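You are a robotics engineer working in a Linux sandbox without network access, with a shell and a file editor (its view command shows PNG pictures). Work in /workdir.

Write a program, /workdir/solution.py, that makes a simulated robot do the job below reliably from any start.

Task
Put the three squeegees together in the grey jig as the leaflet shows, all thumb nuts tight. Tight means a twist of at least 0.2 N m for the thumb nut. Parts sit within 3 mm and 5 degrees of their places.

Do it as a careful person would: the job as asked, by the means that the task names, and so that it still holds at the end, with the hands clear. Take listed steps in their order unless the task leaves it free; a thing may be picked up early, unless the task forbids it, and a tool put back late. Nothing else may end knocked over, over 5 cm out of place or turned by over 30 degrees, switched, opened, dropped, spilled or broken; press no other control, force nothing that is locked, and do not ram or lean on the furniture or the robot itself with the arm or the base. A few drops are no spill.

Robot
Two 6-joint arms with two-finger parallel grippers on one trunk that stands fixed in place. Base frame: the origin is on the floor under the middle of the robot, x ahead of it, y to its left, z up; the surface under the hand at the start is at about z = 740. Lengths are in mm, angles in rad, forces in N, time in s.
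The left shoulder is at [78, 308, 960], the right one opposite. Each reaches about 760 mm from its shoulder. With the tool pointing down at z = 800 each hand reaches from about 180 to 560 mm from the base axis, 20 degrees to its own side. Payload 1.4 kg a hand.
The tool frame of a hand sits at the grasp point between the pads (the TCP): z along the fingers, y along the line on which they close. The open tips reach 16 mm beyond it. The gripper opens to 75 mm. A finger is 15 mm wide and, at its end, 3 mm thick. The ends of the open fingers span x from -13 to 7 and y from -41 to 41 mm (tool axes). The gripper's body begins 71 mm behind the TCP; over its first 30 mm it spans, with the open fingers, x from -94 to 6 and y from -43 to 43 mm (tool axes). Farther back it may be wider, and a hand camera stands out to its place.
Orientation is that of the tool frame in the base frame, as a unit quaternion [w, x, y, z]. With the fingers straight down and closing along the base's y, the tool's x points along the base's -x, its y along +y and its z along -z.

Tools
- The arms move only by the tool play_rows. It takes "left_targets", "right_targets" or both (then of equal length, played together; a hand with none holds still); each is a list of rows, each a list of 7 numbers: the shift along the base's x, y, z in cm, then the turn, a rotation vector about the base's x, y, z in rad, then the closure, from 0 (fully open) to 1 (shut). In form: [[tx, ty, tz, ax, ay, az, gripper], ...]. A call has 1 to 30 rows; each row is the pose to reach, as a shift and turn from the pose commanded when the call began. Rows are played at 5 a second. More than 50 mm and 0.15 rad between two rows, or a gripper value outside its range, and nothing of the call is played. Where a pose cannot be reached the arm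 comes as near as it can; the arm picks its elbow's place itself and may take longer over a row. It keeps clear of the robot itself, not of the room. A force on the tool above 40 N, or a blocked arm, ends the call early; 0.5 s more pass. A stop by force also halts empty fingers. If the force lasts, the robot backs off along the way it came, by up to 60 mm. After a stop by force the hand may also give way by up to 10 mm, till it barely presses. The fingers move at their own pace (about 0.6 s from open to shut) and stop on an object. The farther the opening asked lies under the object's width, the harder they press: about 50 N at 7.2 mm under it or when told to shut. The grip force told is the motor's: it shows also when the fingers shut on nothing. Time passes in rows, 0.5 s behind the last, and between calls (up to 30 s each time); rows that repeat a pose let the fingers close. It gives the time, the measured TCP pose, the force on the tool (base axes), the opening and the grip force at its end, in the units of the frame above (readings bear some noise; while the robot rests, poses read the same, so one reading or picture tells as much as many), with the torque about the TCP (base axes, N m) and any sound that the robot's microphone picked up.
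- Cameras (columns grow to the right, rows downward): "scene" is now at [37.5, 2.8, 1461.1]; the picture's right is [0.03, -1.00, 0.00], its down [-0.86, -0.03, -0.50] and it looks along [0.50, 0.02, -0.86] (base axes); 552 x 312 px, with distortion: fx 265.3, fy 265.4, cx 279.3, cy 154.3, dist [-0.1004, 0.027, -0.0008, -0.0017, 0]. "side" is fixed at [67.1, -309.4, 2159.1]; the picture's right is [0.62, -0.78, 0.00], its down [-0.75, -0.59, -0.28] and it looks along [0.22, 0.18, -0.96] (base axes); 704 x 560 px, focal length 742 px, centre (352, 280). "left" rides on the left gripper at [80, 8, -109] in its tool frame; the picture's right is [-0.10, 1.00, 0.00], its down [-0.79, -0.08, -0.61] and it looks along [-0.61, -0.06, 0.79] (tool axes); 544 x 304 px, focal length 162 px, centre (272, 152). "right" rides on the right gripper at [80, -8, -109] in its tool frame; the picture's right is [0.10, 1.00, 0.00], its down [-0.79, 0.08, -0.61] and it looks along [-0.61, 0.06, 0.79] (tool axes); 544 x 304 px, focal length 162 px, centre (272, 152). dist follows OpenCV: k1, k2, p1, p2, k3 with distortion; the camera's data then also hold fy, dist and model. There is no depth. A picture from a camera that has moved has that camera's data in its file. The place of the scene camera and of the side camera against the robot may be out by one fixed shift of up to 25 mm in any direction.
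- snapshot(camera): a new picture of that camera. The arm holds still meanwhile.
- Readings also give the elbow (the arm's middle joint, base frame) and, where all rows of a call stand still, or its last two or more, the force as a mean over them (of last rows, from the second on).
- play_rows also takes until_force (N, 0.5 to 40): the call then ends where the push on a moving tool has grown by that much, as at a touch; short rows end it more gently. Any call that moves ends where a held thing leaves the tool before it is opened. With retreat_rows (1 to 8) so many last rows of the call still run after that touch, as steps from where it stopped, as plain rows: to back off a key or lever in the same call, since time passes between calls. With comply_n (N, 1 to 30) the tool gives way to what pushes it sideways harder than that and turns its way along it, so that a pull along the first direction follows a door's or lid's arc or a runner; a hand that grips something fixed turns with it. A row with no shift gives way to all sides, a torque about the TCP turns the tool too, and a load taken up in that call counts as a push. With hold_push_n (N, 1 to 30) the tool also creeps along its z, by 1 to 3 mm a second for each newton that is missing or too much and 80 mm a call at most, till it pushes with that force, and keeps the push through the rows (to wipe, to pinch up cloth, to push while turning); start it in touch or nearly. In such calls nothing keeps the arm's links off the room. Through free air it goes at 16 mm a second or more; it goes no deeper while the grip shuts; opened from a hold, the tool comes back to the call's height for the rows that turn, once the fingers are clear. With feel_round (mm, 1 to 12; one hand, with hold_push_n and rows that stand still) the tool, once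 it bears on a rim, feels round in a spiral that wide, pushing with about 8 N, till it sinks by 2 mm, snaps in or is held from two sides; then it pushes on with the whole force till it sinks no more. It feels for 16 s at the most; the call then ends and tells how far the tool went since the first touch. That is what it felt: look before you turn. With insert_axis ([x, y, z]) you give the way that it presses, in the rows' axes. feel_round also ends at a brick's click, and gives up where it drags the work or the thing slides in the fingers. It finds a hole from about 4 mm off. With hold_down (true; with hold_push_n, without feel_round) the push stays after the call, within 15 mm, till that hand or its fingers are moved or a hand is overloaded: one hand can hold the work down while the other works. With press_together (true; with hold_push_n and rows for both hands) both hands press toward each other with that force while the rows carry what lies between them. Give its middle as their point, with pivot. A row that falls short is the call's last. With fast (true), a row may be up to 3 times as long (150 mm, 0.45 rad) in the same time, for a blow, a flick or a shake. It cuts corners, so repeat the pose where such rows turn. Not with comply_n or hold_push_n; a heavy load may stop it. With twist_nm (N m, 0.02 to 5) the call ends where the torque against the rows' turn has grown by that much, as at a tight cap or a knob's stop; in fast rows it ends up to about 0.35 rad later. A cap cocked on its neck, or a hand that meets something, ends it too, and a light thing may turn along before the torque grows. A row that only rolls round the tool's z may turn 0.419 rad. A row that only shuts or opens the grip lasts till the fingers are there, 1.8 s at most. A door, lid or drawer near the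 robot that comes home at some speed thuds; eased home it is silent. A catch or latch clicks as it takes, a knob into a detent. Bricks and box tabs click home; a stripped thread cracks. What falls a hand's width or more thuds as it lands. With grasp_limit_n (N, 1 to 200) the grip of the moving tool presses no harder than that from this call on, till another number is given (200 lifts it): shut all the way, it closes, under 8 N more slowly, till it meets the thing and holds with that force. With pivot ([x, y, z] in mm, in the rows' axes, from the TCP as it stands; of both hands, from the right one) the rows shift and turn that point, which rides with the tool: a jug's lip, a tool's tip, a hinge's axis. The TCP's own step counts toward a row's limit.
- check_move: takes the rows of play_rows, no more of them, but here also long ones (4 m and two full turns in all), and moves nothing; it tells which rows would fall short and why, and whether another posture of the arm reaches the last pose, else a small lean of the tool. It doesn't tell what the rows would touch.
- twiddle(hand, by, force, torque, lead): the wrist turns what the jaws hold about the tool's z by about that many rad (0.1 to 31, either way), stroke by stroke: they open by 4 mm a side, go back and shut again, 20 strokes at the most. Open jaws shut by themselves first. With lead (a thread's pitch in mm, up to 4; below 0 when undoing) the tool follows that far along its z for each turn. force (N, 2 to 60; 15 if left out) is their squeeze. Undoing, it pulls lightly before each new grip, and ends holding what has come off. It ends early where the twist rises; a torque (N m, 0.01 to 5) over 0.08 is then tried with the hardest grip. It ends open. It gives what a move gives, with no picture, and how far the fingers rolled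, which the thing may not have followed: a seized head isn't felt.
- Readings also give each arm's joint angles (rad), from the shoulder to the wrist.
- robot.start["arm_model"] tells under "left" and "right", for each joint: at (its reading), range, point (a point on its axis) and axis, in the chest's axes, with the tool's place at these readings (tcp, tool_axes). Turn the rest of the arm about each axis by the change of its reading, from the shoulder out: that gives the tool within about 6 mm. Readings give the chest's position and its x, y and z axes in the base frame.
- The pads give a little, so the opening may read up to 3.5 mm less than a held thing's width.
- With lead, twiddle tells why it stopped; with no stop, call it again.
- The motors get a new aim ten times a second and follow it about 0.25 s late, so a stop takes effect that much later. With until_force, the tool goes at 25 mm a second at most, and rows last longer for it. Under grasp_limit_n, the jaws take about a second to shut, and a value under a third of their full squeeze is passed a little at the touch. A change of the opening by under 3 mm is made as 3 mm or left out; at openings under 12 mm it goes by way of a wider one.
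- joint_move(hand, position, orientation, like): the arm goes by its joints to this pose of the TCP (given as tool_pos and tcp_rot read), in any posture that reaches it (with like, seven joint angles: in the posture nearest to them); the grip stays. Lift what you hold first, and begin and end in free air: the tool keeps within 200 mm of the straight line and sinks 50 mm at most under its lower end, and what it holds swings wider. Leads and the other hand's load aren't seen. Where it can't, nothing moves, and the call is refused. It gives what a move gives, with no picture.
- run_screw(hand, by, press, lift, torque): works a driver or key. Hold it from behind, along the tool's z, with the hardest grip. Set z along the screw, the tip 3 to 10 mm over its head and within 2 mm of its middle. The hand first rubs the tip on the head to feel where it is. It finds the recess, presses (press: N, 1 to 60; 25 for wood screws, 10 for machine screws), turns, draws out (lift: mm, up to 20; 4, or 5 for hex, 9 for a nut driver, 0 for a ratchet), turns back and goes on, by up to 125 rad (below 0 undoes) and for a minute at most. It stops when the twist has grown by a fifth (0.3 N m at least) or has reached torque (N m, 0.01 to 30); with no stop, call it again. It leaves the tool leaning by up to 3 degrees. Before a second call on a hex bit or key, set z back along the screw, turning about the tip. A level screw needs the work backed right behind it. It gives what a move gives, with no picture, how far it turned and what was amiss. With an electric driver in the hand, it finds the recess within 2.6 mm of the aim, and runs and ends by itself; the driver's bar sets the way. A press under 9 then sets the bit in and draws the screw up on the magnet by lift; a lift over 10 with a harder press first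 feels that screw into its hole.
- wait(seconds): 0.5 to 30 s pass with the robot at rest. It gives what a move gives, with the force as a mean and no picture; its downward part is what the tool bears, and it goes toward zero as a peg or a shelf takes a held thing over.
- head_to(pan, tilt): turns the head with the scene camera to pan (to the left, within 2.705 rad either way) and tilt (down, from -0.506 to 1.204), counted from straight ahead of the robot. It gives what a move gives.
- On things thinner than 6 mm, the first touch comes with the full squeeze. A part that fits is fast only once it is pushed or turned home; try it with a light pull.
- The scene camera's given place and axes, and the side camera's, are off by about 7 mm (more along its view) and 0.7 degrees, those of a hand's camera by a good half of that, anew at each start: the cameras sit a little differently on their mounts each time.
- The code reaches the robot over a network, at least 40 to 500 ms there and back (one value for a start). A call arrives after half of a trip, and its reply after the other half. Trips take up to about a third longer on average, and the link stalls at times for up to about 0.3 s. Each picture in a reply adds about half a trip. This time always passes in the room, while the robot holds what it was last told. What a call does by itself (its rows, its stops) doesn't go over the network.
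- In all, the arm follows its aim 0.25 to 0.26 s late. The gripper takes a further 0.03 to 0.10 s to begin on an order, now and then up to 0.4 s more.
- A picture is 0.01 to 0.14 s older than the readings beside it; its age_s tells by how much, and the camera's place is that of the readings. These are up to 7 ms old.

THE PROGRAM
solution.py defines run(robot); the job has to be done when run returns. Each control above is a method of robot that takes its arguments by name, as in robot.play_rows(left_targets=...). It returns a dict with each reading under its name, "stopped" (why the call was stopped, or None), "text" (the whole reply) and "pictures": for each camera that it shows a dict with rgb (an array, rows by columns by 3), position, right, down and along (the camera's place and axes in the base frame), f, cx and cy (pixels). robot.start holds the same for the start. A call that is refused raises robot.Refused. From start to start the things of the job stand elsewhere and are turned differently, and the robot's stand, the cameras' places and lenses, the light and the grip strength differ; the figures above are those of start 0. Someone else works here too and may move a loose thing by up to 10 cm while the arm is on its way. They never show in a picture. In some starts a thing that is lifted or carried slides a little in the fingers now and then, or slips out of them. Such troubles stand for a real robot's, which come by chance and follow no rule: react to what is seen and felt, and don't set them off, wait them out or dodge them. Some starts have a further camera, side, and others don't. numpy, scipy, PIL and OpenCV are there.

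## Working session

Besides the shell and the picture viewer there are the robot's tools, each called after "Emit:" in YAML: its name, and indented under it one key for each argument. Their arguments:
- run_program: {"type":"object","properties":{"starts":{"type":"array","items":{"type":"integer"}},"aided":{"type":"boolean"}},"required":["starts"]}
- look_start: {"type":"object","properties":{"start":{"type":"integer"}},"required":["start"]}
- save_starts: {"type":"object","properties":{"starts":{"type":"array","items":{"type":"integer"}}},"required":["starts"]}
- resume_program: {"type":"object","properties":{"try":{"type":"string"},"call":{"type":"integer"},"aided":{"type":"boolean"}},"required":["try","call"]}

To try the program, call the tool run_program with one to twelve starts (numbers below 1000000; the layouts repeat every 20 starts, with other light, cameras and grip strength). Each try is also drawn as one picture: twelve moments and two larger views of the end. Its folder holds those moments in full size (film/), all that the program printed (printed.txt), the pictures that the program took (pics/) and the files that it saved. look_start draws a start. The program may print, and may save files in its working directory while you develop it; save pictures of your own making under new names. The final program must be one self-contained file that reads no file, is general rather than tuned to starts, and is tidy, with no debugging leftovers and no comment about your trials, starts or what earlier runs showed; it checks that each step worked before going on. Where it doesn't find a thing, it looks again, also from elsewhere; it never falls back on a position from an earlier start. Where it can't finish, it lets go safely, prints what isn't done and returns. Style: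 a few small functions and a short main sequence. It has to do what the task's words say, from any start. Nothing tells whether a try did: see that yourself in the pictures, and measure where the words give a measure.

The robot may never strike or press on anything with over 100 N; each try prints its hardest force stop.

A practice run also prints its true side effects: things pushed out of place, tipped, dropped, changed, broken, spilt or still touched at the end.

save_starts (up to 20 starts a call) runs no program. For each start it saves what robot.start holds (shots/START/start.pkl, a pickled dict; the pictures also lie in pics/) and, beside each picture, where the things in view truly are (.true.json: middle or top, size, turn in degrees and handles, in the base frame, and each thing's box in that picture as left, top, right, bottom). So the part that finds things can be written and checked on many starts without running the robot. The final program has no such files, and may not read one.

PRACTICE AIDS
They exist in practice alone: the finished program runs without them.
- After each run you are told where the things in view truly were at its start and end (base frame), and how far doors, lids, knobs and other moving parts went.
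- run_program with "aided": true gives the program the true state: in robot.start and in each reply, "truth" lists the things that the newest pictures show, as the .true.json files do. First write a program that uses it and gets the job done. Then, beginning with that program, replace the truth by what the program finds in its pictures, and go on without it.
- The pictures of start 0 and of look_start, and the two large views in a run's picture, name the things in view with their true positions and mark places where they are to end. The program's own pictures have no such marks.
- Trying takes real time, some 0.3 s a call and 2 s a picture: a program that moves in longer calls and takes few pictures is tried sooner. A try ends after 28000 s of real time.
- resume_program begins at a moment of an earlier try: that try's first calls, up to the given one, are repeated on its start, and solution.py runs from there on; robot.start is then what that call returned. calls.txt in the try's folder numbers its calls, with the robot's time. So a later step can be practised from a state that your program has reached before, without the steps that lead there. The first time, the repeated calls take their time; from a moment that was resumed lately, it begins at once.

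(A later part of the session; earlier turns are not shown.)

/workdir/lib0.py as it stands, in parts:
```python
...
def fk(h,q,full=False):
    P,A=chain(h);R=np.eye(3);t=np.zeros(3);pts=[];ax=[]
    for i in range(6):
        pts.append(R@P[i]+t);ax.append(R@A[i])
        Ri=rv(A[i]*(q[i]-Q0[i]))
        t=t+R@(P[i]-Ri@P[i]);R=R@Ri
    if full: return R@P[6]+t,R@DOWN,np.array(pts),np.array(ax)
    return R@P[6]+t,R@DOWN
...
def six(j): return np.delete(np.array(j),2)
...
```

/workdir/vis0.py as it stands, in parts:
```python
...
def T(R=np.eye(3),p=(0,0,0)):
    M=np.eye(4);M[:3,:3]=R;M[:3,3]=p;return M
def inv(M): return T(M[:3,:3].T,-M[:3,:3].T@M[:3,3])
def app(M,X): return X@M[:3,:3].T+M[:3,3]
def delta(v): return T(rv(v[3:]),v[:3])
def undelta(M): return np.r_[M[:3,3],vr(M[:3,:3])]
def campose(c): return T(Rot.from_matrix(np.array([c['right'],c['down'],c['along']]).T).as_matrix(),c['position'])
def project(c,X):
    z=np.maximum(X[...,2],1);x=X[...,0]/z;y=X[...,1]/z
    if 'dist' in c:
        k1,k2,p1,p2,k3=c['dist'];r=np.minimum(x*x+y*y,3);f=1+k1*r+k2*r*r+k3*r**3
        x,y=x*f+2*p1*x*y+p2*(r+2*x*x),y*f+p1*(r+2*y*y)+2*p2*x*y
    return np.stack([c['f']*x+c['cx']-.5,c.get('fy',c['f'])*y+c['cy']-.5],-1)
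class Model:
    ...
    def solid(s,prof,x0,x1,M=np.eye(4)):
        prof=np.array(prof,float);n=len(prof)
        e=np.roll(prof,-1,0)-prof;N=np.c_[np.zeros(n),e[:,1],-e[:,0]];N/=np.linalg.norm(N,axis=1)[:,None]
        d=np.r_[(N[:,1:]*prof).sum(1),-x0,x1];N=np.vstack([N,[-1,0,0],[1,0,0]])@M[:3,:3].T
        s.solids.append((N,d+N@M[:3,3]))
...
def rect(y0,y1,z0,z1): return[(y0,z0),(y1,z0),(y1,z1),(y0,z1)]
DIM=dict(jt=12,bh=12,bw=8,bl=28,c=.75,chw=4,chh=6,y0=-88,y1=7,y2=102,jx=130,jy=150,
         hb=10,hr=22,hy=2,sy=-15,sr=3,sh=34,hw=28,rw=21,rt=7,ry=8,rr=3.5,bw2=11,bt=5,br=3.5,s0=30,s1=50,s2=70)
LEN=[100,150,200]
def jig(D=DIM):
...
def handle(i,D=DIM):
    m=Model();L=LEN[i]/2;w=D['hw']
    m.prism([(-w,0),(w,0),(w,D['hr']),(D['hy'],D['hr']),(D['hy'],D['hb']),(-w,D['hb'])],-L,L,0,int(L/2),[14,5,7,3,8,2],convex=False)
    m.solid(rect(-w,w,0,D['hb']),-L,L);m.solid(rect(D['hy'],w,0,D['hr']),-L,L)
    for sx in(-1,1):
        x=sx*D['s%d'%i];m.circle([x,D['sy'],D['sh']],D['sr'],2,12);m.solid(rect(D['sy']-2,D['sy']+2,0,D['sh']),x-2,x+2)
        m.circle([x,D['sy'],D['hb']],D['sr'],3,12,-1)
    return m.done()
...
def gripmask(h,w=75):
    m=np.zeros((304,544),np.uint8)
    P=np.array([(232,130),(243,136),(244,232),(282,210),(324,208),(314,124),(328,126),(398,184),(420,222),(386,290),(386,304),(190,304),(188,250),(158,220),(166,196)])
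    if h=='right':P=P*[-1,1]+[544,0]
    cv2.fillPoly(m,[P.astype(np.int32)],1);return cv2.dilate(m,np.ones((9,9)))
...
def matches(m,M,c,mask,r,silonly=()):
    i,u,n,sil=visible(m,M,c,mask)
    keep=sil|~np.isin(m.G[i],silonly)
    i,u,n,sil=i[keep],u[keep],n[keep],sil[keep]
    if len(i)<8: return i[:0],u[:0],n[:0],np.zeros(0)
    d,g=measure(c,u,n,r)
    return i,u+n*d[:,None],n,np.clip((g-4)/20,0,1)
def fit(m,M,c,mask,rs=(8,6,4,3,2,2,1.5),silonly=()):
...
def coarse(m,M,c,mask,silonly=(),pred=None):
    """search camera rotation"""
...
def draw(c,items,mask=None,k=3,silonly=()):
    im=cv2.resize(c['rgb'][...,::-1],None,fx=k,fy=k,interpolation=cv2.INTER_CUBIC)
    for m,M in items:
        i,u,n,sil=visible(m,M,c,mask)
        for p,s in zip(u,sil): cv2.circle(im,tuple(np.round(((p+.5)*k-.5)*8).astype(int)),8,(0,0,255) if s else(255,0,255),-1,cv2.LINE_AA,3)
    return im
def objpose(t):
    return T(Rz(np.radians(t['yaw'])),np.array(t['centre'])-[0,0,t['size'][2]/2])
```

View /workdir/tmp/z1.png

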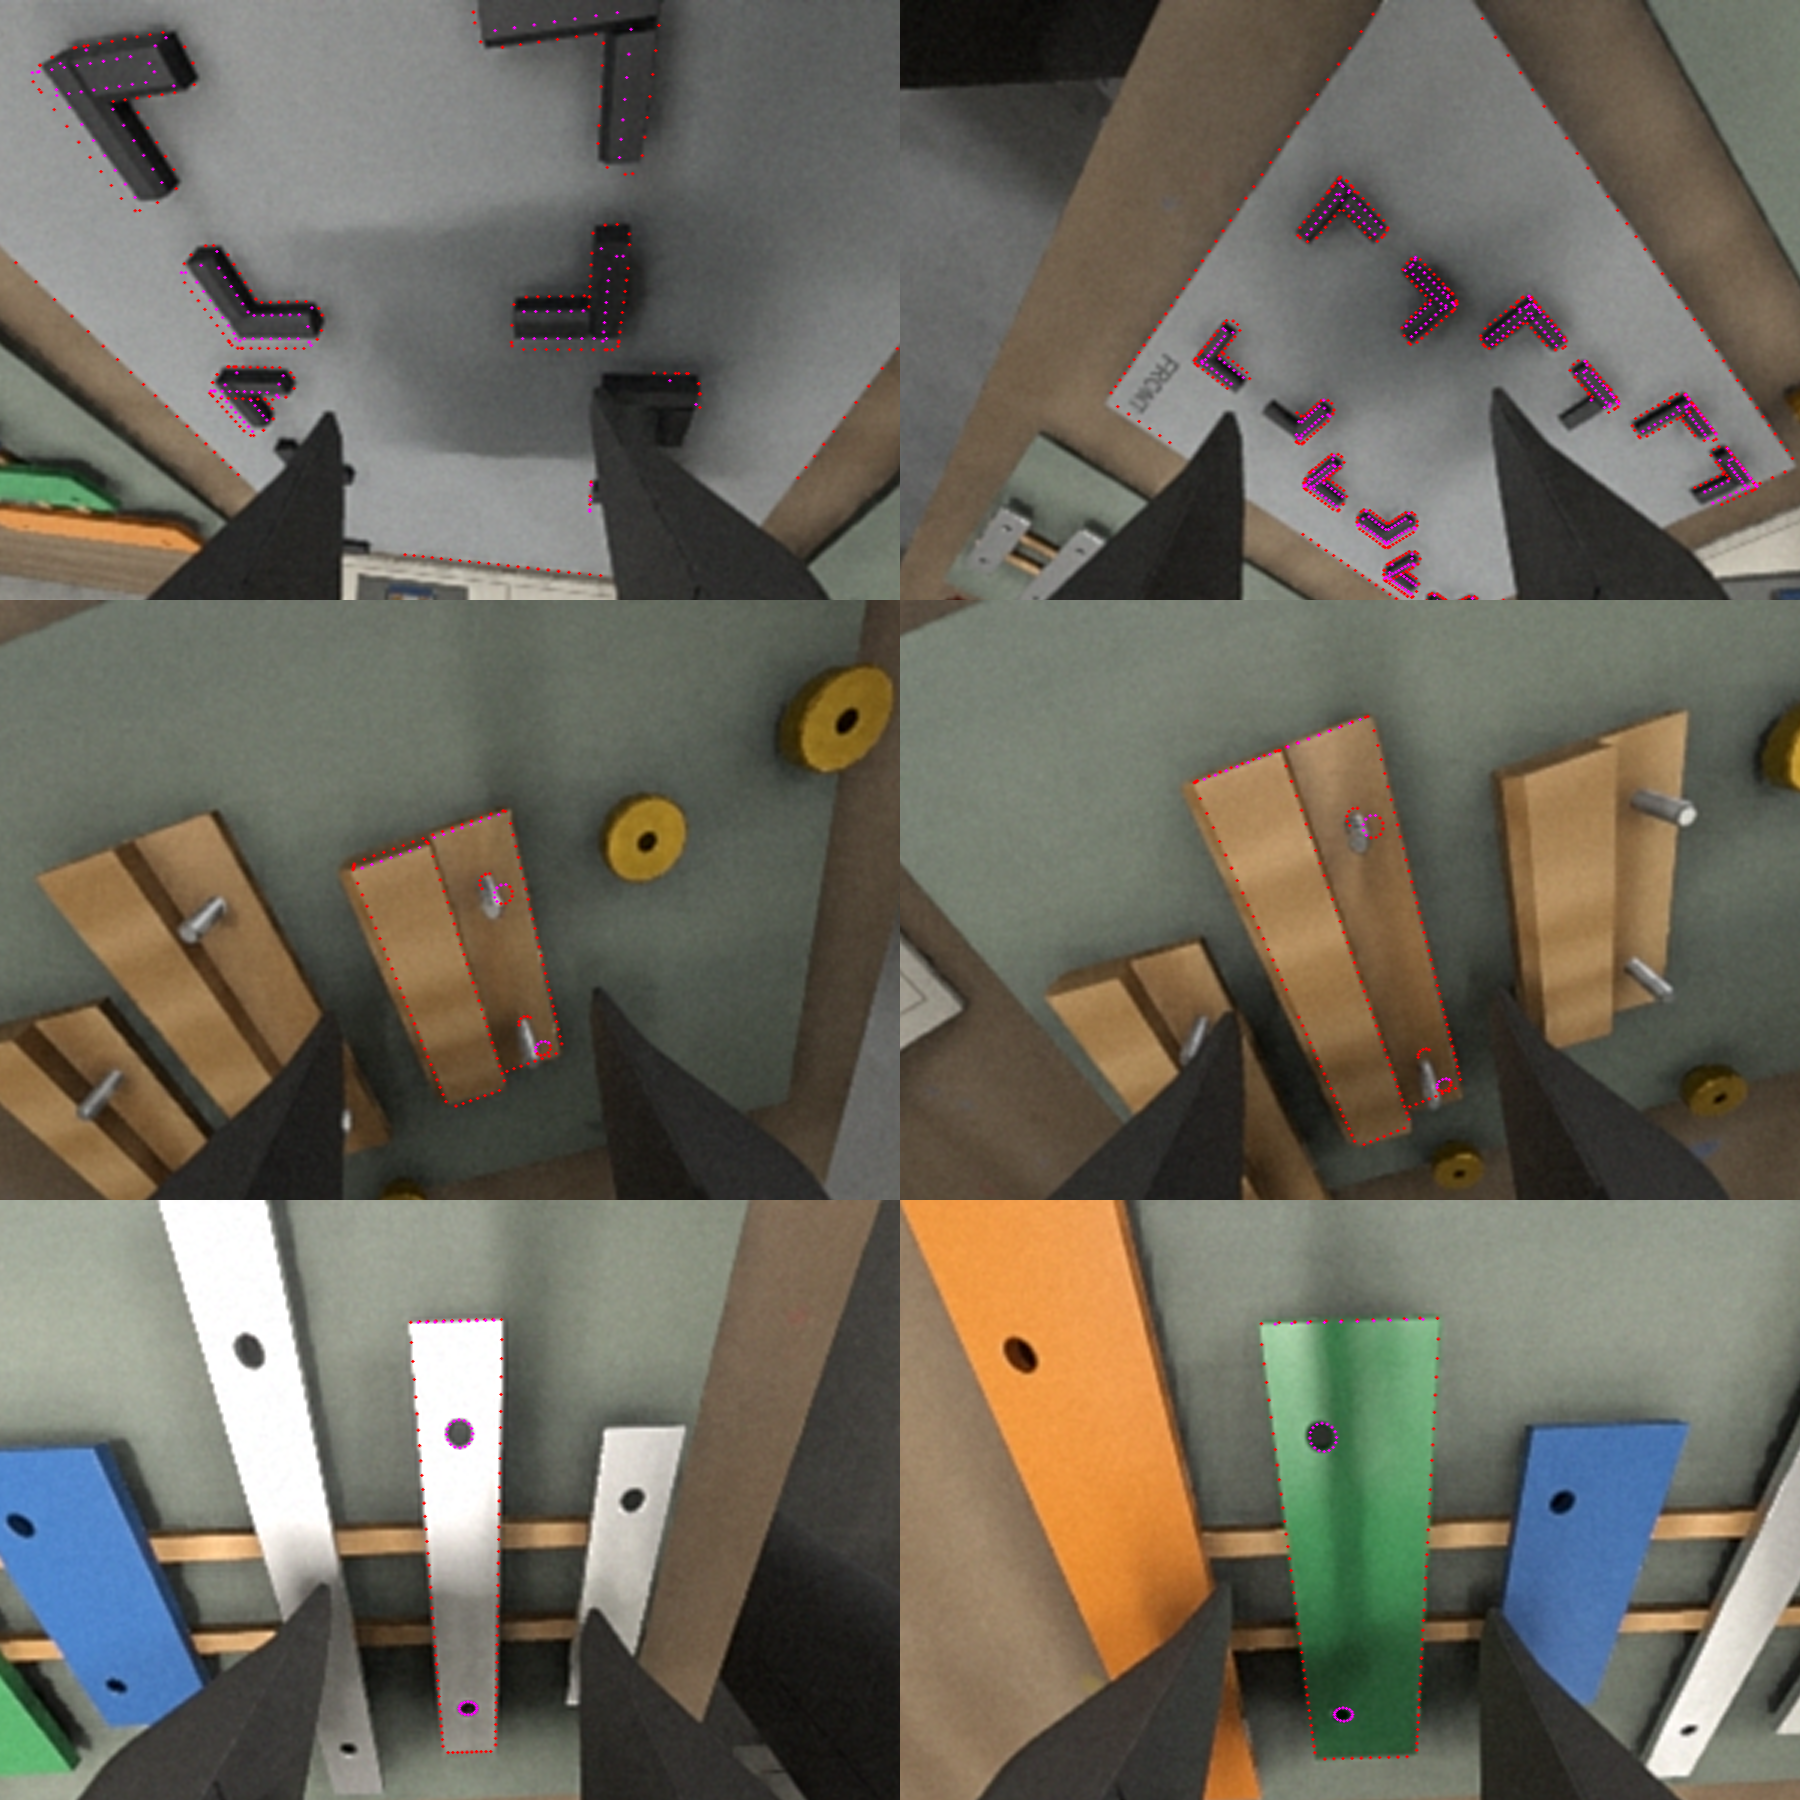

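```bash
cd /workdir; cat > tmp/ba.py <<'E'
import sys;sys.path.insert(0,'/workdir')
from vis0 import *
import pickle
F=pickle.load(open('tmp/fits.pkl','rb'))
def build(kind,D): 
    return jig(D) if kind[0]=='jig' else globals()[kind[0]](kind[1],D)
def ba(views,names,D,rs,so=(),tie=None):
    for r in rs:
        kinds={v['kind'] for v in views}
        m0={k:build(k,D) for k in kinds};md={}
        for nm in names:
            D2=dict(D);D2[nm]+=.01
            if tie:tie(D2)
            md[nm]={k:build(k,D2) for k in kinds}
        H=np.eye(len(names))*1.;b=np.zeros(len(names));qs=[]
        for v in views:
            c=v['c'];mask=gripmask(v['h']);m=m0[v['kind']]
            M,q,n=fit(m,v['M'],c,mask,(r,r),so);v['M']=M;v['q']=q;qs.append(q)
            i,u,n,w=matches(m,M,c,mask,r,so)
            if len(i)<30 or q<.5:continue
            X=app(M,m.X[i]);e=((project(c,X)-u)*n).sum(1)
            Jp=np.stack([((project(c,app(delta(np.eye(6)[k]*1e-4),X))-u)*n).sum(1)-e for k in range(6)],1)*1e4
            Jd=np.stack([((project(c,app(M,md[nm][v['kind']].X[i]))-u)*n).sum(1)-e for nm in names],1)*100
            ww=np.sqrt(w/(1+(e/(r*.3))**2));Jp*=ww[:,None];Jd*=ww[:,None];e=e*ww
            P=Jp@np.linalg.pinv(Jp);Jd=Jd-P@Jd;e=e-P@e
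            H+=Jd.T@Jd;b+=Jd.T@e
        dv=-np.linalg.solve(H,b)
        for nm,x in zip(names,dv):D[nm]+=x*1.3
        if tie:tie(D)
        print(r,round(np.mean(qs),3),{k:round(float(D[k]),2) for k in names})
D=dict(DIM)
if __name__=='__main__':
    D.update(bh=9,jt=15)
    def tie(D):D['jt']=24-D['bh']
    ba([v for v in F if v['kind'][0]=='jig' and v['q']>.55 and v['s']!=19][::2],'bh bw bl c chw chh y0 y1 y2'.split(),D,(3,3,2,2,2,1.5,1.5,1.5),(1,),tie)
    V=[v for v in F if v['kind'][0]=='handle']
    D.update(hb=8,hr=20)
    for v in V:
        m=build(v['kind'],D);mask=gripmask(v['h']);c=v['c']
        M0=inv(campose(c))@v['W']
        v['M'],_,_=max([fit(m,M,c,mask) for M in coarse(m,M0,c,mask)],key=lambda r:r[1])
    ba(V,'hb hr hy sy sr sh hw s0 s1 s2'.split(),D,(5,5,4,4,3,3,3,2,2,2,1.5,1.5,1.5))
    ba([v for v in F if v['kind'][0]=='rubber'],'rw rt ry rr s0 s1 s2'.split(),D,(2,1.5,1.5))
    ba([v for v in F if v['kind'][0]=='bar'],'bw2 bt br s0 s1 s2'.split(),D,(2,1.5,1.5))
    ims=[draw(v['c'],[(build(v['kind'],D),v['M'])],gripmask(v['h']))[:600,350:1250] for v in F if (v['s'],v['k']) in[(12,2),(6,9),(12,21),(12,22),(6,26),(6,27)]]
    cv2.imwrite('tmp/z1.png',np.vstack([np.hstack(ims[i:i+2]) for i in(0,2,4)]))
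E
time python3 tmp/ba.py
```

```text
3 0.753 {'bh': 7.34, 'bw': 7.71, 'bl': 27.73, 'c': 1.01, 'chw': 1.85, 'chh': 0.8, 'y0': -90.59, 'y1': 5.0, 'y2': 100.62}
3 0.947 {'bh': 7.63, 'bw': 7.78, 'bl': 27.8, 'c': 0.96, 'chw': 1.88, 'chh': 1.68, 'y0': -90.27, 'y1': 5.19, 'y2': 100.73}
2 0.956 {'bh': 7.56, 'bw': 7.77, 'bl': 27.79, 'c': 0.95, 'chw': 2.1, 'chh': 1.6, 'y0': -90.34, 'y1': 5.14, 'y2': 100.7}
2 0.956 {'bh': 7.56, 'bw': 7.77, 'bl': 27.79, 'c': 0.95, 'chw': 2.33, 'chh': 1.59, 'y0': -90.33, 'y1': 5.14, 'y2': 100.69}
2 0.956 {'bh': 7.56, 'bw': 7.77, 'bl': 27.8, 'c': 0.95, 'chw': 2.48, 'chh': 1.59, 'y0': -90.34, 'y1': 5.14, 'y2': 100.69}
1.5 0.957 {'bh': 7.56, 'bw': 7.77, 'bl': 27.8, 'c': 0.95, 'chw': 2.44, 'chh': 1.57, 'y0': -90.34, 'y1': 5.14, 'y2': 100.69}
1.5 0.956 {'bh': 7.56, 'bw': 7.77, 'bl': 27.8, 'c': 0.95, 'chw': 2.43, 'chh': 1.57, 'y0': -90.34, 'y1': 5.13, 'y2': 100.69}
1.5 0.957 {'bh': 7.56, 'bw': 7.77, 'bl': 27.8, 'c': 0.95, 'chw': 2.43, 'chh': 1.57, 'y0': -90.34, 'y1': 5.14, 'y2': 100.69}
5 0.635 {'hb': 7.21, 'hr': 17.41, 'hy': 2.09, 'sy': -14.43, 'sr': 2.42, 'sh': 32.71, 'hw': 27.79, 's0': 30.03, 's1': 49.75, 's2': 69.67}
5 0.655 {'hb': 6.49, 'hr': 15.39, 'hy': 2.0, 'sy': -14.01, 'sr': 1.92, 'sh': 30.75, 'hw': 27.46, 's0': 30.04, 's1': 49.65, 's2': 70.07}
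4 0.706 {'hb': 3.18, 'hr': 12.3, 'hy': 2.14, 'sy': -13.08, 'sr': 1.5, 'sh': 27.22, 'hw': 27.4, 's0': 29.92, 's1': 49.52, 's2': 70.19}
4 0.734 {'hb': 1.02, 'hr': 10.01, 'hy': 2.21, 'sy': -11.86, 'sr': 0.84, 'sh': 24.19, 'hw': 27.37, 's0': 29.91, 's1': 49.42, 's2': 70.59}
3 0.766 {'hb': 0.14, 'hr': 9.27, 'hy': 2.21, 'sy': -11.62, 'sr': 0.35, 'sh': 22.76, 'hw': 27.29, 's0': 30.12, 's1': 49.46, 's2': 70.64}
3 0.782 {'hb': 0.01, 'hr': 9.03, 'hy': 2.23, 'sy': -11.59, 'sr': 0.1, 'sh': 22.07, 'hw': 27.26, 's0': 30.25, 's1': 49.47, 's2': 70.83}
3 0.782 {'hb': -0.01, 'hr': 8.93, 'hy': 2.24, 'sy': -11.65, 'sr': 0.01, 'sh': 21.61, 'hw': 27.24, 's0': 30.26, 's1': 49.45, 's2': 71.05}
2 0.82 {'hb': 0.02, 'hr': 8.86, 'hy': 2.24, 'sy': -11.72, 'sr': 0.0, 'sh': 21.51, 'hw': 27.21, 's0': 30.24, 's1': 49.29, 's2': 71.11}
2 0.809 {'hb': -0.05, 'hr': 8.81, 'hy': 2.25, 'sy': -11.76, 'sr': 0.0, 'sh': 21.42, 'hw': 27.21, 's0': 30.21, 's1': 49.13, 's2': 71.14}
2 0.823 {'hb': 0.02, 'hr': 8.76, 'hy': 2.24, 'sy': -11.8, 'sr': 0.0, 'sh': 21.41, 'hw': 27.21, 's0': 30.16, 's1': 49.01, 's2': 71.14}
1.5 0.809 {'hb': -0.06, 'hr': 8.74, 'hy': 2.23, 'sy': -11.86, 'sr': 0.0, 'sh': 21.32, 'hw': 27.19, 's0': 30.11, 's1': 48.99, 's2': 71.17}
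1.5 0.825 {'hb': 0.01, 'hr': 8.75, 'hy': 2.22, 'sy': -11.91, 'sr': 0.0, 'sh': 21.29, 'hw': 27.19, 's0': 30.1, 's1': 48.98, 's2': 71.19}
1.5 0.81 {'hb': -0.06, 'hr': 8.73, 'hy': 2.21, 'sy': -11.96, 'sr': 0.0, 'sh': 21.21, 'hw': 27.18, 's0': 30.08, 's1': 48.98, 's2': 71.23}
2 0.822 {'rw': 20.93, 'rt': 6.32, 'ry': 8.9, 'rr': 3.15, 's0': 30.36, 's1': 50.18, 's2': 70.06}
1.5 0.917 {'rw': 20.93, 'rt': 6.56, 'ry': 8.89, 'rr': 3.23, 's0': 30.39, 's1': 50.11, 's2': 69.97}
1.5 0.929 {'rw': 20.93, 'rt': 6.53, 'ry': 8.91, 'rr': 3.25, 's0': 30.39, 's1': 50.12, 's2': 69.99}
2 0.931 {'bw2': 10.86, 'bt': 0.68, 'br': 3.26, 's0': 30.27, 's1': 50.38, 's2': 70.1}
1.5 0.988 {'bw2': 11.1, 'bt': -0.15, 'br': 3.29, 's0': 30.18, 's1': 50.15, 's2': 70.16}
1.5 0.99 {'bw2': 11.14, 'bt': 0.03, 'br': 3.29, 's0': 30.16, 's1': 50.16, 's2': 70.18}
real	0m17.350s
user	0m22.982s
sys	0m0.749s
```

View /workdir/tmp/z1.png

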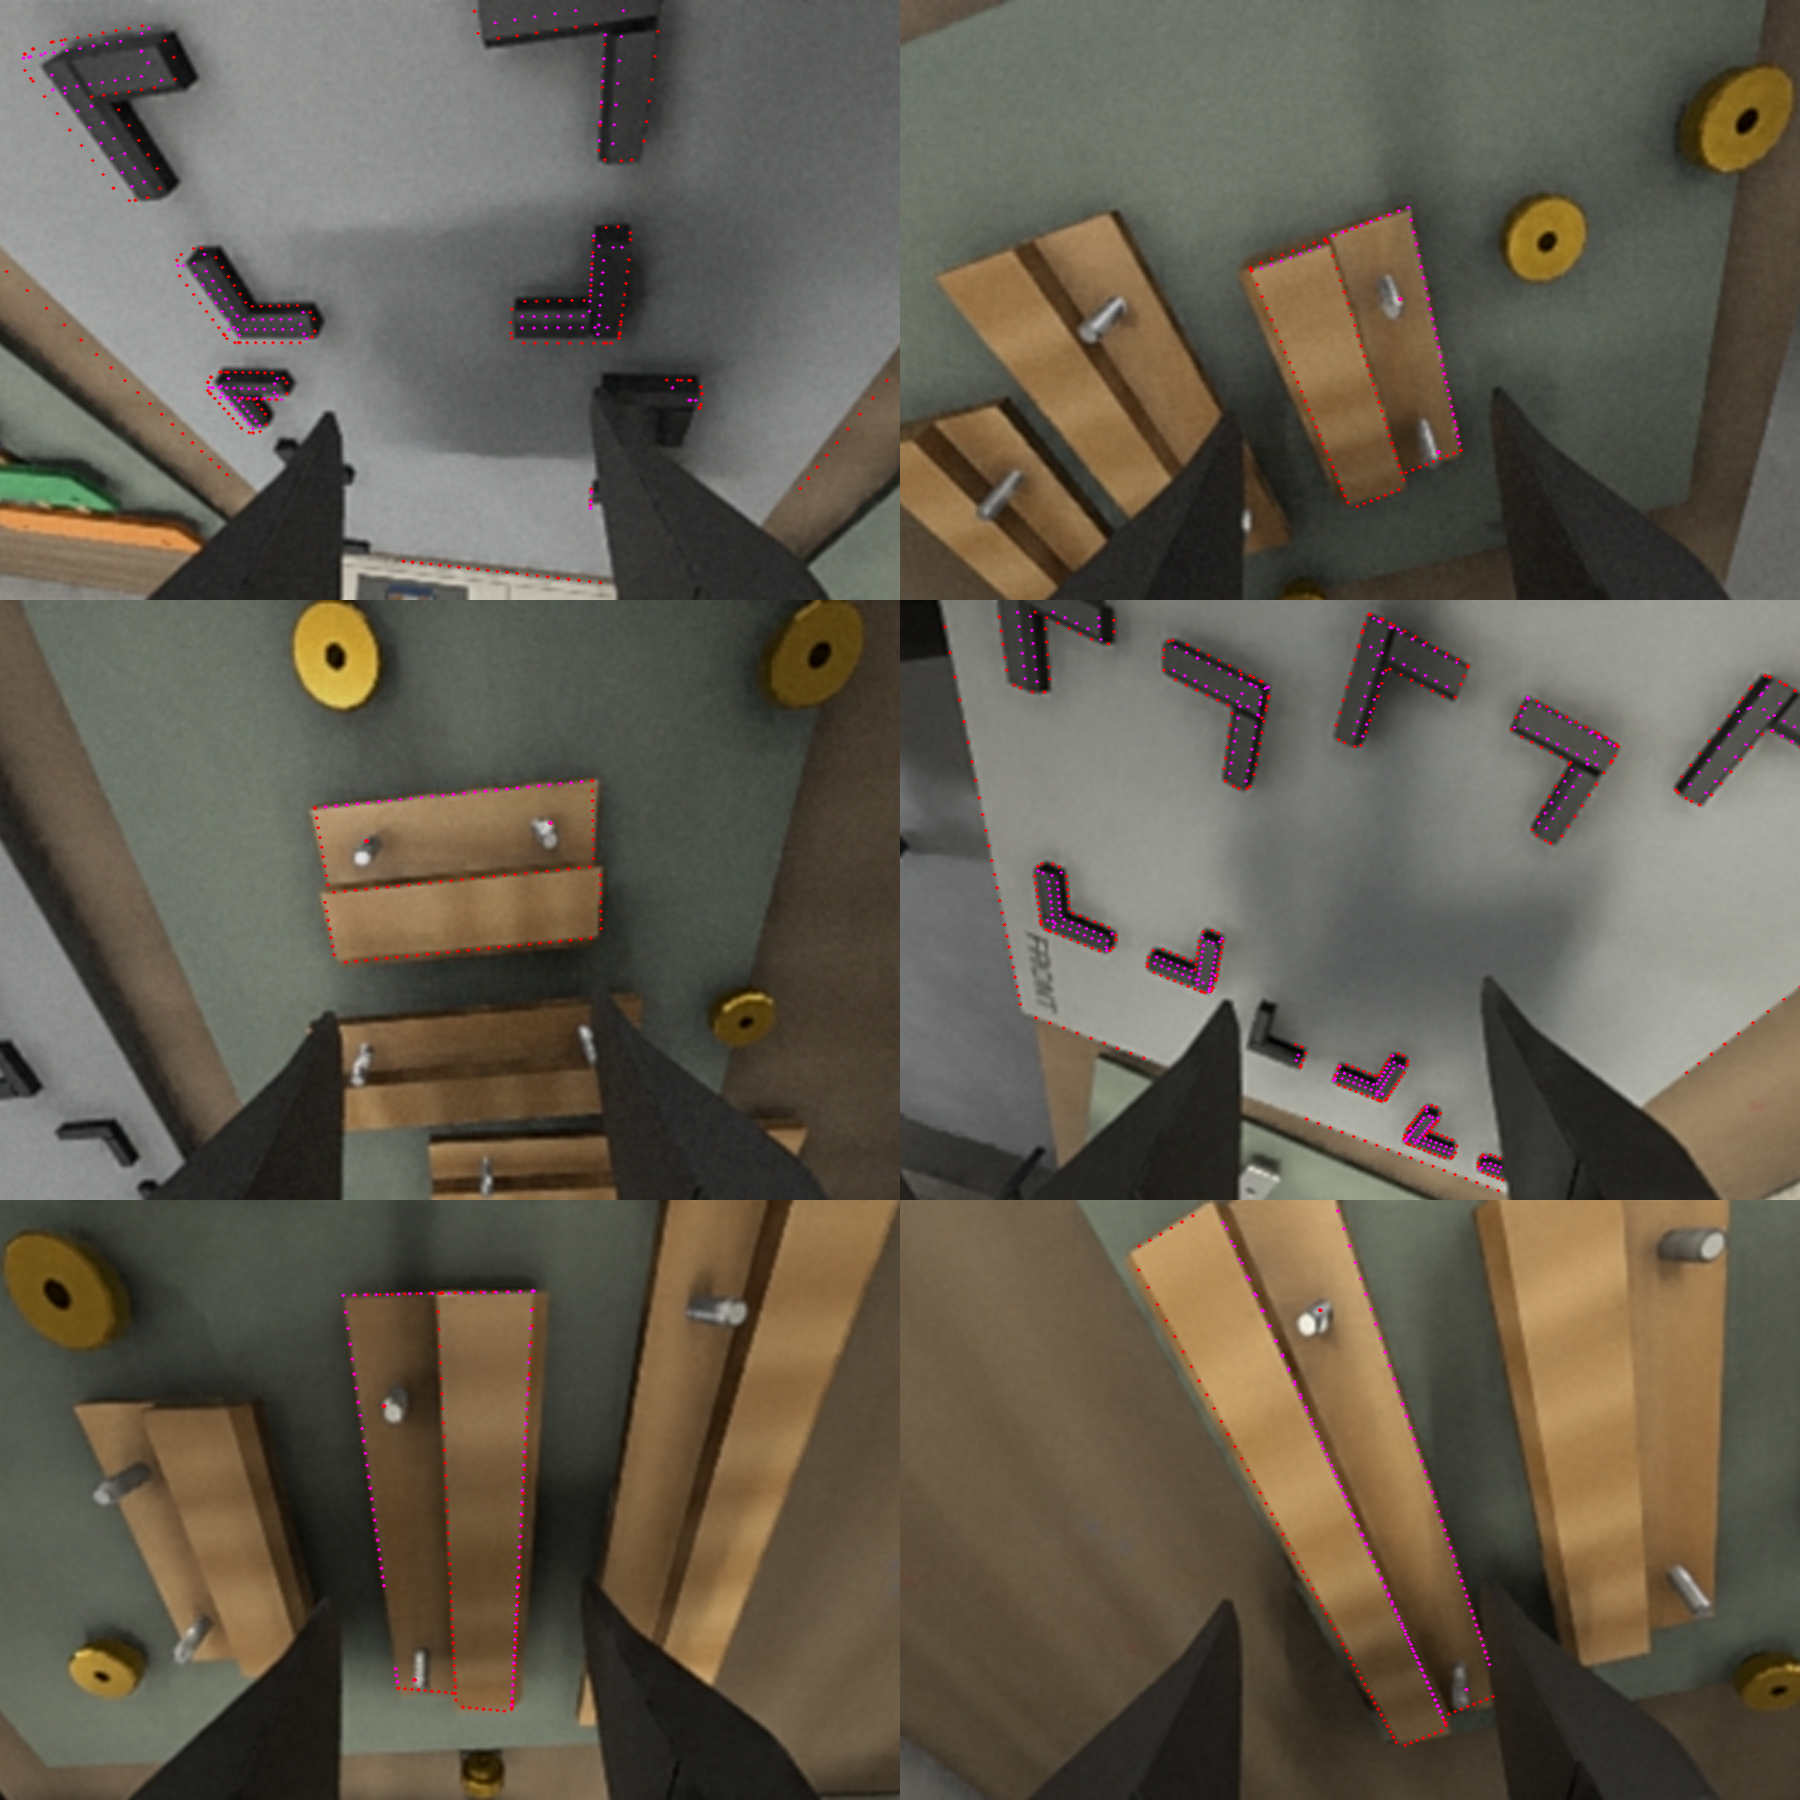

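```bash
cd /workdir; python3 - <<'E'
s=open('vis0.py').read()
s=s.replace("DIM=dict(jt=12,bh=12,bw=8,bl=28,c=.75,chw=4,chh=6,y0=-88,y1=7,y2=102,jx=130,jy=150,","DIM=dict(jt=16,bh=7.6,bw=7.8,bl=27.8,c=.95,chw=2.4,chh=1.6,y0=-90.3,y1=5.1,y2=100.7,jx=130,jy=150,cw=4,ch=4,")
s=s.replace("hb=10,hr=22,hy=2,sy=-15,sr=3,sh=34,hw=28,rw=21,rt=7,ry=8,rr=3.5,bw2=11,bt=5,br=3.5","hb=10,hr=22,hy=2,sy=-12,sr=3,sh=34,hw=28,rw=21,rt=7,ry=9,rr=3.3,bw2=11,bt=5,br=3.3")
s=s.replace("[(-w,0),(w,0),(w,D['hr']),(D['hy'],D['hr']),(D['hy'],D['hb']),(-w,D['hb'])],-L,L,0,int(L/2),[14,5,7,3,8,2]","[(-w,0),(w,0),(w,D['hr']-D['ch']),(w-D['cw'],D['hr']),(D['hy'],D['hr']),(D['hy'],D['hb']),(-w,D['hb'])],-L,L,0,int(L/2),[14,5,2,7,3,8,2]")
s=s.replace("m.solid(rect(D['hy'],w,0,D['hr']),-L,L)","m.solid([(D['hy'],0),(w,0),(w,D['hr']-D['ch']),(w-D['cw'],D['hr']),(D['hy'],D['hr'])],-L,L)")
open('vis0.py','w').write(s)
E
python3 tmp/f1.py > tmp/f1.txt
cat > tmp/km.py <<'E'
import sys;sys.path.insert(0,'/workdir')
from vis0 import *
import pickle
F=pickle.load(open('tmp/fits.pkl','rb'))
def mount(v):
    q=six(v['read'][v['h']+'_joint angles']);p,R=fk(v['h'],q)
    return inv(T(R,p))@campose(v['c'])
for s in(12,6,19):
  for h in('left','right'):
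    V=[v for v in F if v['s']==s and v['h']==h and v['kind'][0]=='jig' and v['q']>.8 and v['n']>150]
    Ms=np.array([undelta(mount(v)) for v in V]);Mo=delta(np.median(Ms,0))
    print(s,h,len(V),'mount',np.median(Ms,0)[:3],np.round(np.median(Ms,0)[3:],4).tolist(),Ms.std(0)[:3])
    def torque(v,q):
        p,R,P,A=fk(h,q,True)
        com=[(P[1]+P[2])/2,(P[2]+P[3])/2,(P[3]+P[4])/2,P[5]+R[:,2]*45];ms=[1.4,1.0,.6,.9];up=[1,2,3,5]
        return np.array([sum(A[j]@np.cross(c-P[j],[0,0,-9.81*m]) for c,m,u in zip(com,ms,up) if u>=j) for j in range(6)])/1000
    def res(x,mode,out=False):
        r=[]
        for v in V:
            q=six(v['read'][h+'_joint angles']);qq=q+x[:6]
            if mode>=1: qq=qq+x[12:18]*torque(v,q)
            p,R=fk(h,qq);C=T(R,p)@Mo@delta(x[6:12]*[100,100,100,1,1,1])
            Ct=v['W']@inv(v['M'])
            P=T(p=[80,0,109]);e=undelta(inv(C@inv(Mo))@Ct@inv(Mo))
            r.append(np.r_[e[:3],np.degrees(e[3:])*3])
        if out:return np.array(r)
        return np.r_[np.ravel(r),x[:6]/.05,x[6:9]/.03,x[9:12]/.007,x[12:]/.05]
    for mode in(0,1):
        r=least_squares(res,np.zeros(18),args=(mode,));e=res(r.x,mode,True)
        print(' mode',mode,'off',np.degrees(r.x[:6]),'mnt',r.x[6:9]*100,np.degrees(r.x[9:12]),'k',np.degrees(r.x[12:]),'rms',e[:,:3].std(0),e[:,3:].std(0)/3)
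E
python3 tmp/km.py
```

```text
12 left 20 mount [  79.56    7.39 -109.5 ] [-0.4963, -0.5471, 1.6018] [0.35 0.31 0.27]
 mode 0 off [-0.44  3.74 -4.35  4.33  1.87 -0.69] mnt [-0.54  1.59 -2.43] [0.21 0.2  0.2 ] k [0. 0. 0. 0. 0. 0.] rms [2.71 2.55 2.06] [0.26 0.3  0.17]
 mode 1 off [-0.45  5.84 -5.11  4.37  1.88 -0.69] mnt [-0.79  1.09 -2.15] [0.1  0.2  0.21] k [-0.   -0.19  0.08  0.67 -1.82  0.  ] rms [2.08 2.21 1.13] [0.34 0.37 0.16]
12 right 20 mount [  80.95   -8.69 -109.02] [-0.5334, -0.4838, 1.4155] [0.43 0.4  0.33]
 mode 0 off [-0.65  1.9  -2.04  2.42 -0.04 -3.24] mnt [2.23 2.89 2.47] [ 0.27  0.14 -0.09] k [0. 0. 0. 0. 0. 0.] rms [1.26 1.53 0.91] [0.3  0.25 0.21]
 mode 1 off [-0.66  1.88 -1.84  2.52 -0.06 -3.24] mnt [2.35 1.3  4.4 ] [ 0.21  0.11 -0.11] k [-0.   -0.02 -0.06  0.57  1.56  0.  ] rms [1.2  1.47 0.97] [0.27 0.18 0.2 ]
6 left 16 mount [  79.67    7.41 -109.31] [-0.4958, -0.5487, 1.6039] [0.25 0.39 0.35]
 mode 0 off [ 0.96 -0.74  1.62 -2.52  1.   -0.59] mnt [ 2.09  2.24 -3.54] [-0.58  0.37  0.2 ] k [0. 0. 0. 0. 0. 0.] rms [1.19 1.12 1.08] [0.23 0.19 0.2 ]
 mode 1 off [ 1.01 -2.88  1.51 -2.35  1.07 -0.55] mnt [ 2.38  0.07 -0.72] [-0.48  0.35  0.17] k [0.   0.14 0.06 0.36 2.37 0.  ] rms [0.82 0.88 0.64] [0.14 0.19 0.2 ]
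6 right 20 mount [  80.98   -8.66 -108.84] [-0.5331, -0.4843, 1.4177] [0.3  0.38 0.32]
 mode 0 off [-0.21  0.98 -0.89  0.86  0.39 -2.55] mnt [ -3.88   3.66 -11.22] [ 0.05 -0.06  0.09] k [0. 0. 0. 0. 0. 0.] rms [0.83 1.17 1.22] [0.24 0.19 0.18]
 mode 1 off [-0.19  1.4  -1.38  1.04  0.39 -2.53] mnt [-3.97  2.31 -9.59] [ 0.06 -0.08  0.08] k [-0.   -0.06  0.06  0.66  0.6   0.  ] rms [0.76 1.15 1.14] [0.18 0.15 0.18]
19 left 13 mount [  79.71    7.4  -109.44] [-0.4952, -0.5475, 1.6031] [0.31 0.21 0.44]
 mode 0 off [-0.77 -1.19  2.64 -2.29 -1.6   1.61] mnt [-1.56  0.58 -4.74] [0.03 0.28 0.25] k [0. 0. 0. 0. 0. 0.] rms [1.77 2.2  1.35] [0.48 0.53 0.21]
 mode 1 off [-0.79 -2.31  0.39 -2.2  -1.6   1.6 ] mnt [-1.4  -1.73 -1.27] [0.12 0.21 0.19] k [0.   0.03 0.51 0.28 3.07 0.  ] rms [1.39 1.92 1.51] [0.49 0.5  0.21]
19 right 18 mount [  80.92   -8.73 -108.84] [-0.5339, -0.4842, 1.4167] [0.47 0.42 0.36]
 mode 0 off [ 0.36  0.56 -0.21 -0.12  0.51 -2.33] mnt [ 1.82  1.24 -3.58] [ 0.01 -0.26 -0.35] k [0. 0. 0. 0. 0. 0.] rms [1.12 1.22 0.94] [0.29 0.37 0.12]
 mode 1 off [ 0.37  0.58  0.07 -0.09  0.56 -2.32] mnt [ 1.8   1.05 -3.49] [ 0.02 -0.24 -0.33] k [ 0.   -0.   -0.07  0.09  2.02  0.  ] rms [1.06 1.16 0.95] [0.29 0.38 0.12]
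```

```bash
cd /workdir; cat > tmp/ba2.py <<'E'
import sys;sys.path.insert(0,'/workdir')
from vis0 import *
import pickle
F=pickle.load(open('tmp/fits.pkl','rb'))
# calibrate
for s in(12,6,19):
  for h in('left','right'):
    V=[v for v in F if v['s']==s and v['h']==h and v['kind'][0]=='jig' and v['q']>.8 and v['n']>150]
    def cam(v,x):
        q=six(v['read'][h+'_joint angles']);p,R=fk(h,q);Mo=inv(T(R,p))@campose(v['c'])
        p,R=fk(h,q+x[:6]);return T(R,p)@Mo@delta(x[6:12]*[100,100,100,1,1,1])
    def res(x):
        r=[undelta(inv(cam(v,x))@v['W']@inv(v['M']))*[1,1,1,200,200,200] for v in V]
        return np.r_[np.ravel(r),x[:6]/.05,x[6:9]/.03,x[9:12]/.007]
    x=least_squares(res,np.zeros(12)).x
    for v in F:
        if v['s']==s and v['h']==h: v['C']=cam(v,x)
pickle.dump(F,open('tmp/fits2.pkl','wb'))
def fitp(m,M,M0,c,mask,rs,so=()):
    for r in rs:
        i,u,n,w=matches(m,M,c,mask,r,so)
        if len(i)<8:return M,0,0
        for it in range(4):
            def f(M): return np.r_[((project(c,app(M,m.X[i]))-u)*n).sum(1),undelta(inv(M0)@M)*[.3,.3,.5,400,400,100]]
            e=f(M);J=np.stack([f(M@delta(np.eye(6)[k]*1e-4))-e for k in range(6)],1)*1e4
            ww=np.r_[w/(1+(e[:-6]/(r*.25))**2),np.ones(6)]
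            M=M@delta(-np.linalg.solve(J.T@(J*ww[:,None]),J.T@(ww*e)))
    return M,((np.abs(e[:-6])<.7)&(w>.2)).mean(),len(i)
if __name__=='__main__':
  D=dict(DIM);V=[]
  for v in F:
    if v['kind'][0]=='handle' and v['s']!=19:
        TT={t['name']:t for t in pickle.load(open(f"runs/004_start{v['s']}/log.pkl",'rb'))['truth']}
        for i,nm in enumerate(['short','medium','long']):
            M0=inv(v['C'])@objpose(TT[nm+' squeegee handle']);V.append(dict(v,i=i,M0=M0,M=M0))
  names='hb hr hy cw ch hw sy sh sr'.split()
  for r in(5,4,4,3,3,3,2,2,2,2,1.5,1.5,1.5):
    m0=[handle(i,D) for i in range(3)];md={nm:[handle(i,{**D,nm:D[nm]+.01}) for i in range(3)] for nm in names}
    H=np.eye(len(names));H[-1,-1]=1e5;b=np.zeros(len(names));qs=[]
    for v in V:
        c=v['c'];mask=gripmask(v['h']);m=m0[v['i']]
        M,q,n=fitp(m,v['M'],v['M0'],c,mask,(r,r));v['M']=M;qs.append(q)
        i,u,n,w=matches(m,M,c,mask,r)
        if len(i)<80 or q<.3:continue
        def f(M,X=m.X[i]): return np.r_[((project(c,app(M,X))-u)*n).sum(1),undelta(inv(v['M0'])@M)*[.3,.3,.5,400,400,100]]
        e=f(M);Jp=np.stack([f(M@delta(np.eye(6)[k]*1e-4))-e for k in range(6)],1)*1e4
        Jd=np.stack([f(M,md[nm][v['i']].X[i])-e for nm in names],1)*100
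        ww=np.sqrt(np.r_[w/(1+(e[:-6]/(r*.3))**2),np.ones(6)]);Jp*=ww[:,None];Jd*=ww[:,None];e=e*ww
        P=Jp@np.linalg.pinv(Jp);Jd=Jd-P@Jd;e=e-P@e;H+=Jd.T@Jd;b+=Jd.T@e
    for nm,x in zip(names,-np.linalg.solve(H,b)):D[nm]+=x
    print(r,round(np.mean(qs),3),{k:round(float(D[k]),2) for k in names})
  ims=[]
  for key in[(12,23),(6,22),(12,21),(12,22),(6,26),(6,27)]:
    vv=[v for v in V if(v['s'],v['k'])==key]
    ims.append(draw(vv[0]['c'],[(handle(v['i'],D),v['M']) for v in vv],gripmask('left'))[:600,350:1250])
  cv2.imwrite('tmp/z1.png',np.vstack([np.hstack(ims[i:i+2]) for i in(0,2,4)]))
E
python3 tmp/ba2.py
```

```text
5 0.288 {'hb': 6.85, 'hr': 17.55, 'hy': 0.95, 'cw': 3.73, 'ch': 5.06, 'hw': 27.87, 'sy': -12.68, 'sh': 30.72, 'sr': 3.0}
4 0.353 {'hb': 5.64, 'hr': 16.48, 'hy': 0.25, 'cw': 3.3, 'ch': 5.85, 'hw': 27.7, 'sy': -13.07, 'sh': 29.62, 'sr': 3.0}
4 0.385 {'hb': 5.11, 'hr': 16.32, 'hy': -0.38, 'cw': 3.06, 'ch': 7.29, 'hw': 27.6, 'sy': -13.49, 'sh': 29.17, 'sr': 3.0}
3 0.474 {'hb': 4.77, 'hr': 16.51, 'hy': -0.73, 'cw': 2.71, 'ch': 8.53, 'hw': 27.43, 'sy': -13.6, 'sh': 29.02, 'sr': 3.0}
3 0.563 {'hb': 3.49, 'hr': 15.52, 'hy': -0.94, 'cw': 2.55, 'ch': 9.17, 'hw': 27.32, 'sy': -13.69, 'sh': 27.96, 'sr': 2.99}
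3 0.596 {'hb': 1.69, 'hr': 13.91, 'hy': -0.97, 'cw': 2.35, 'ch': 9.82, 'hw': 27.29, 'sy': -13.72, 'sh': 26.33, 'sr': 2.99}
2 0.65 {'hb': 1.08, 'hr': 13.45, 'hy': -0.95, 'cw': 2.17, 'ch': 10.2, 'hw': 27.32, 'sy': -13.7, 'sh': 25.93, 'sr': 2.99}
2 0.664 {'hb': 0.71, 'hr': 13.16, 'hy': -0.91, 'cw': 2.06, 'ch': 10.49, 'hw': 27.41, 'sy': -13.71, 'sh': 25.77, 'sr': 2.99}
2 0.667 {'hb': 0.49, 'hr': 12.99, 'hy': -0.86, 'cw': 1.96, 'ch': 10.74, 'hw': 27.49, 'sy': -13.69, 'sh': 25.74, 'sr': 2.99}
2 0.671 {'hb': 0.34, 'hr': 12.86, 'hy': -0.81, 'cw': 1.89, 'ch': 10.94, 'hw': 27.56, 'sy': -13.66, 'sh': 25.75, 'sr': 2.99}
1.5 0.669 {'hb': 0.28, 'hr': 12.82, 'hy': -0.78, 'cw': 1.86, 'ch': 11.01, 'hw': 27.64, 'sy': -13.68, 'sh': 25.85, 'sr': 2.99}
1.5 0.668 {'hb': 0.23, 'hr': 12.78, 'hy': -0.75, 'cw': 1.82, 'ch': 11.1, 'hw': 27.69, 'sy': -13.69, 'sh': 25.93, 'sr': 2.99}
1.5 0.669 {'hb': 0.19, 'hr': 12.74, 'hy': -0.73, 'cw': 1.78, 'ch': 11.19, 'hw': 27.71, 'sy': -13.68, 'sh': 25.99, 'sr': 2.99}
```

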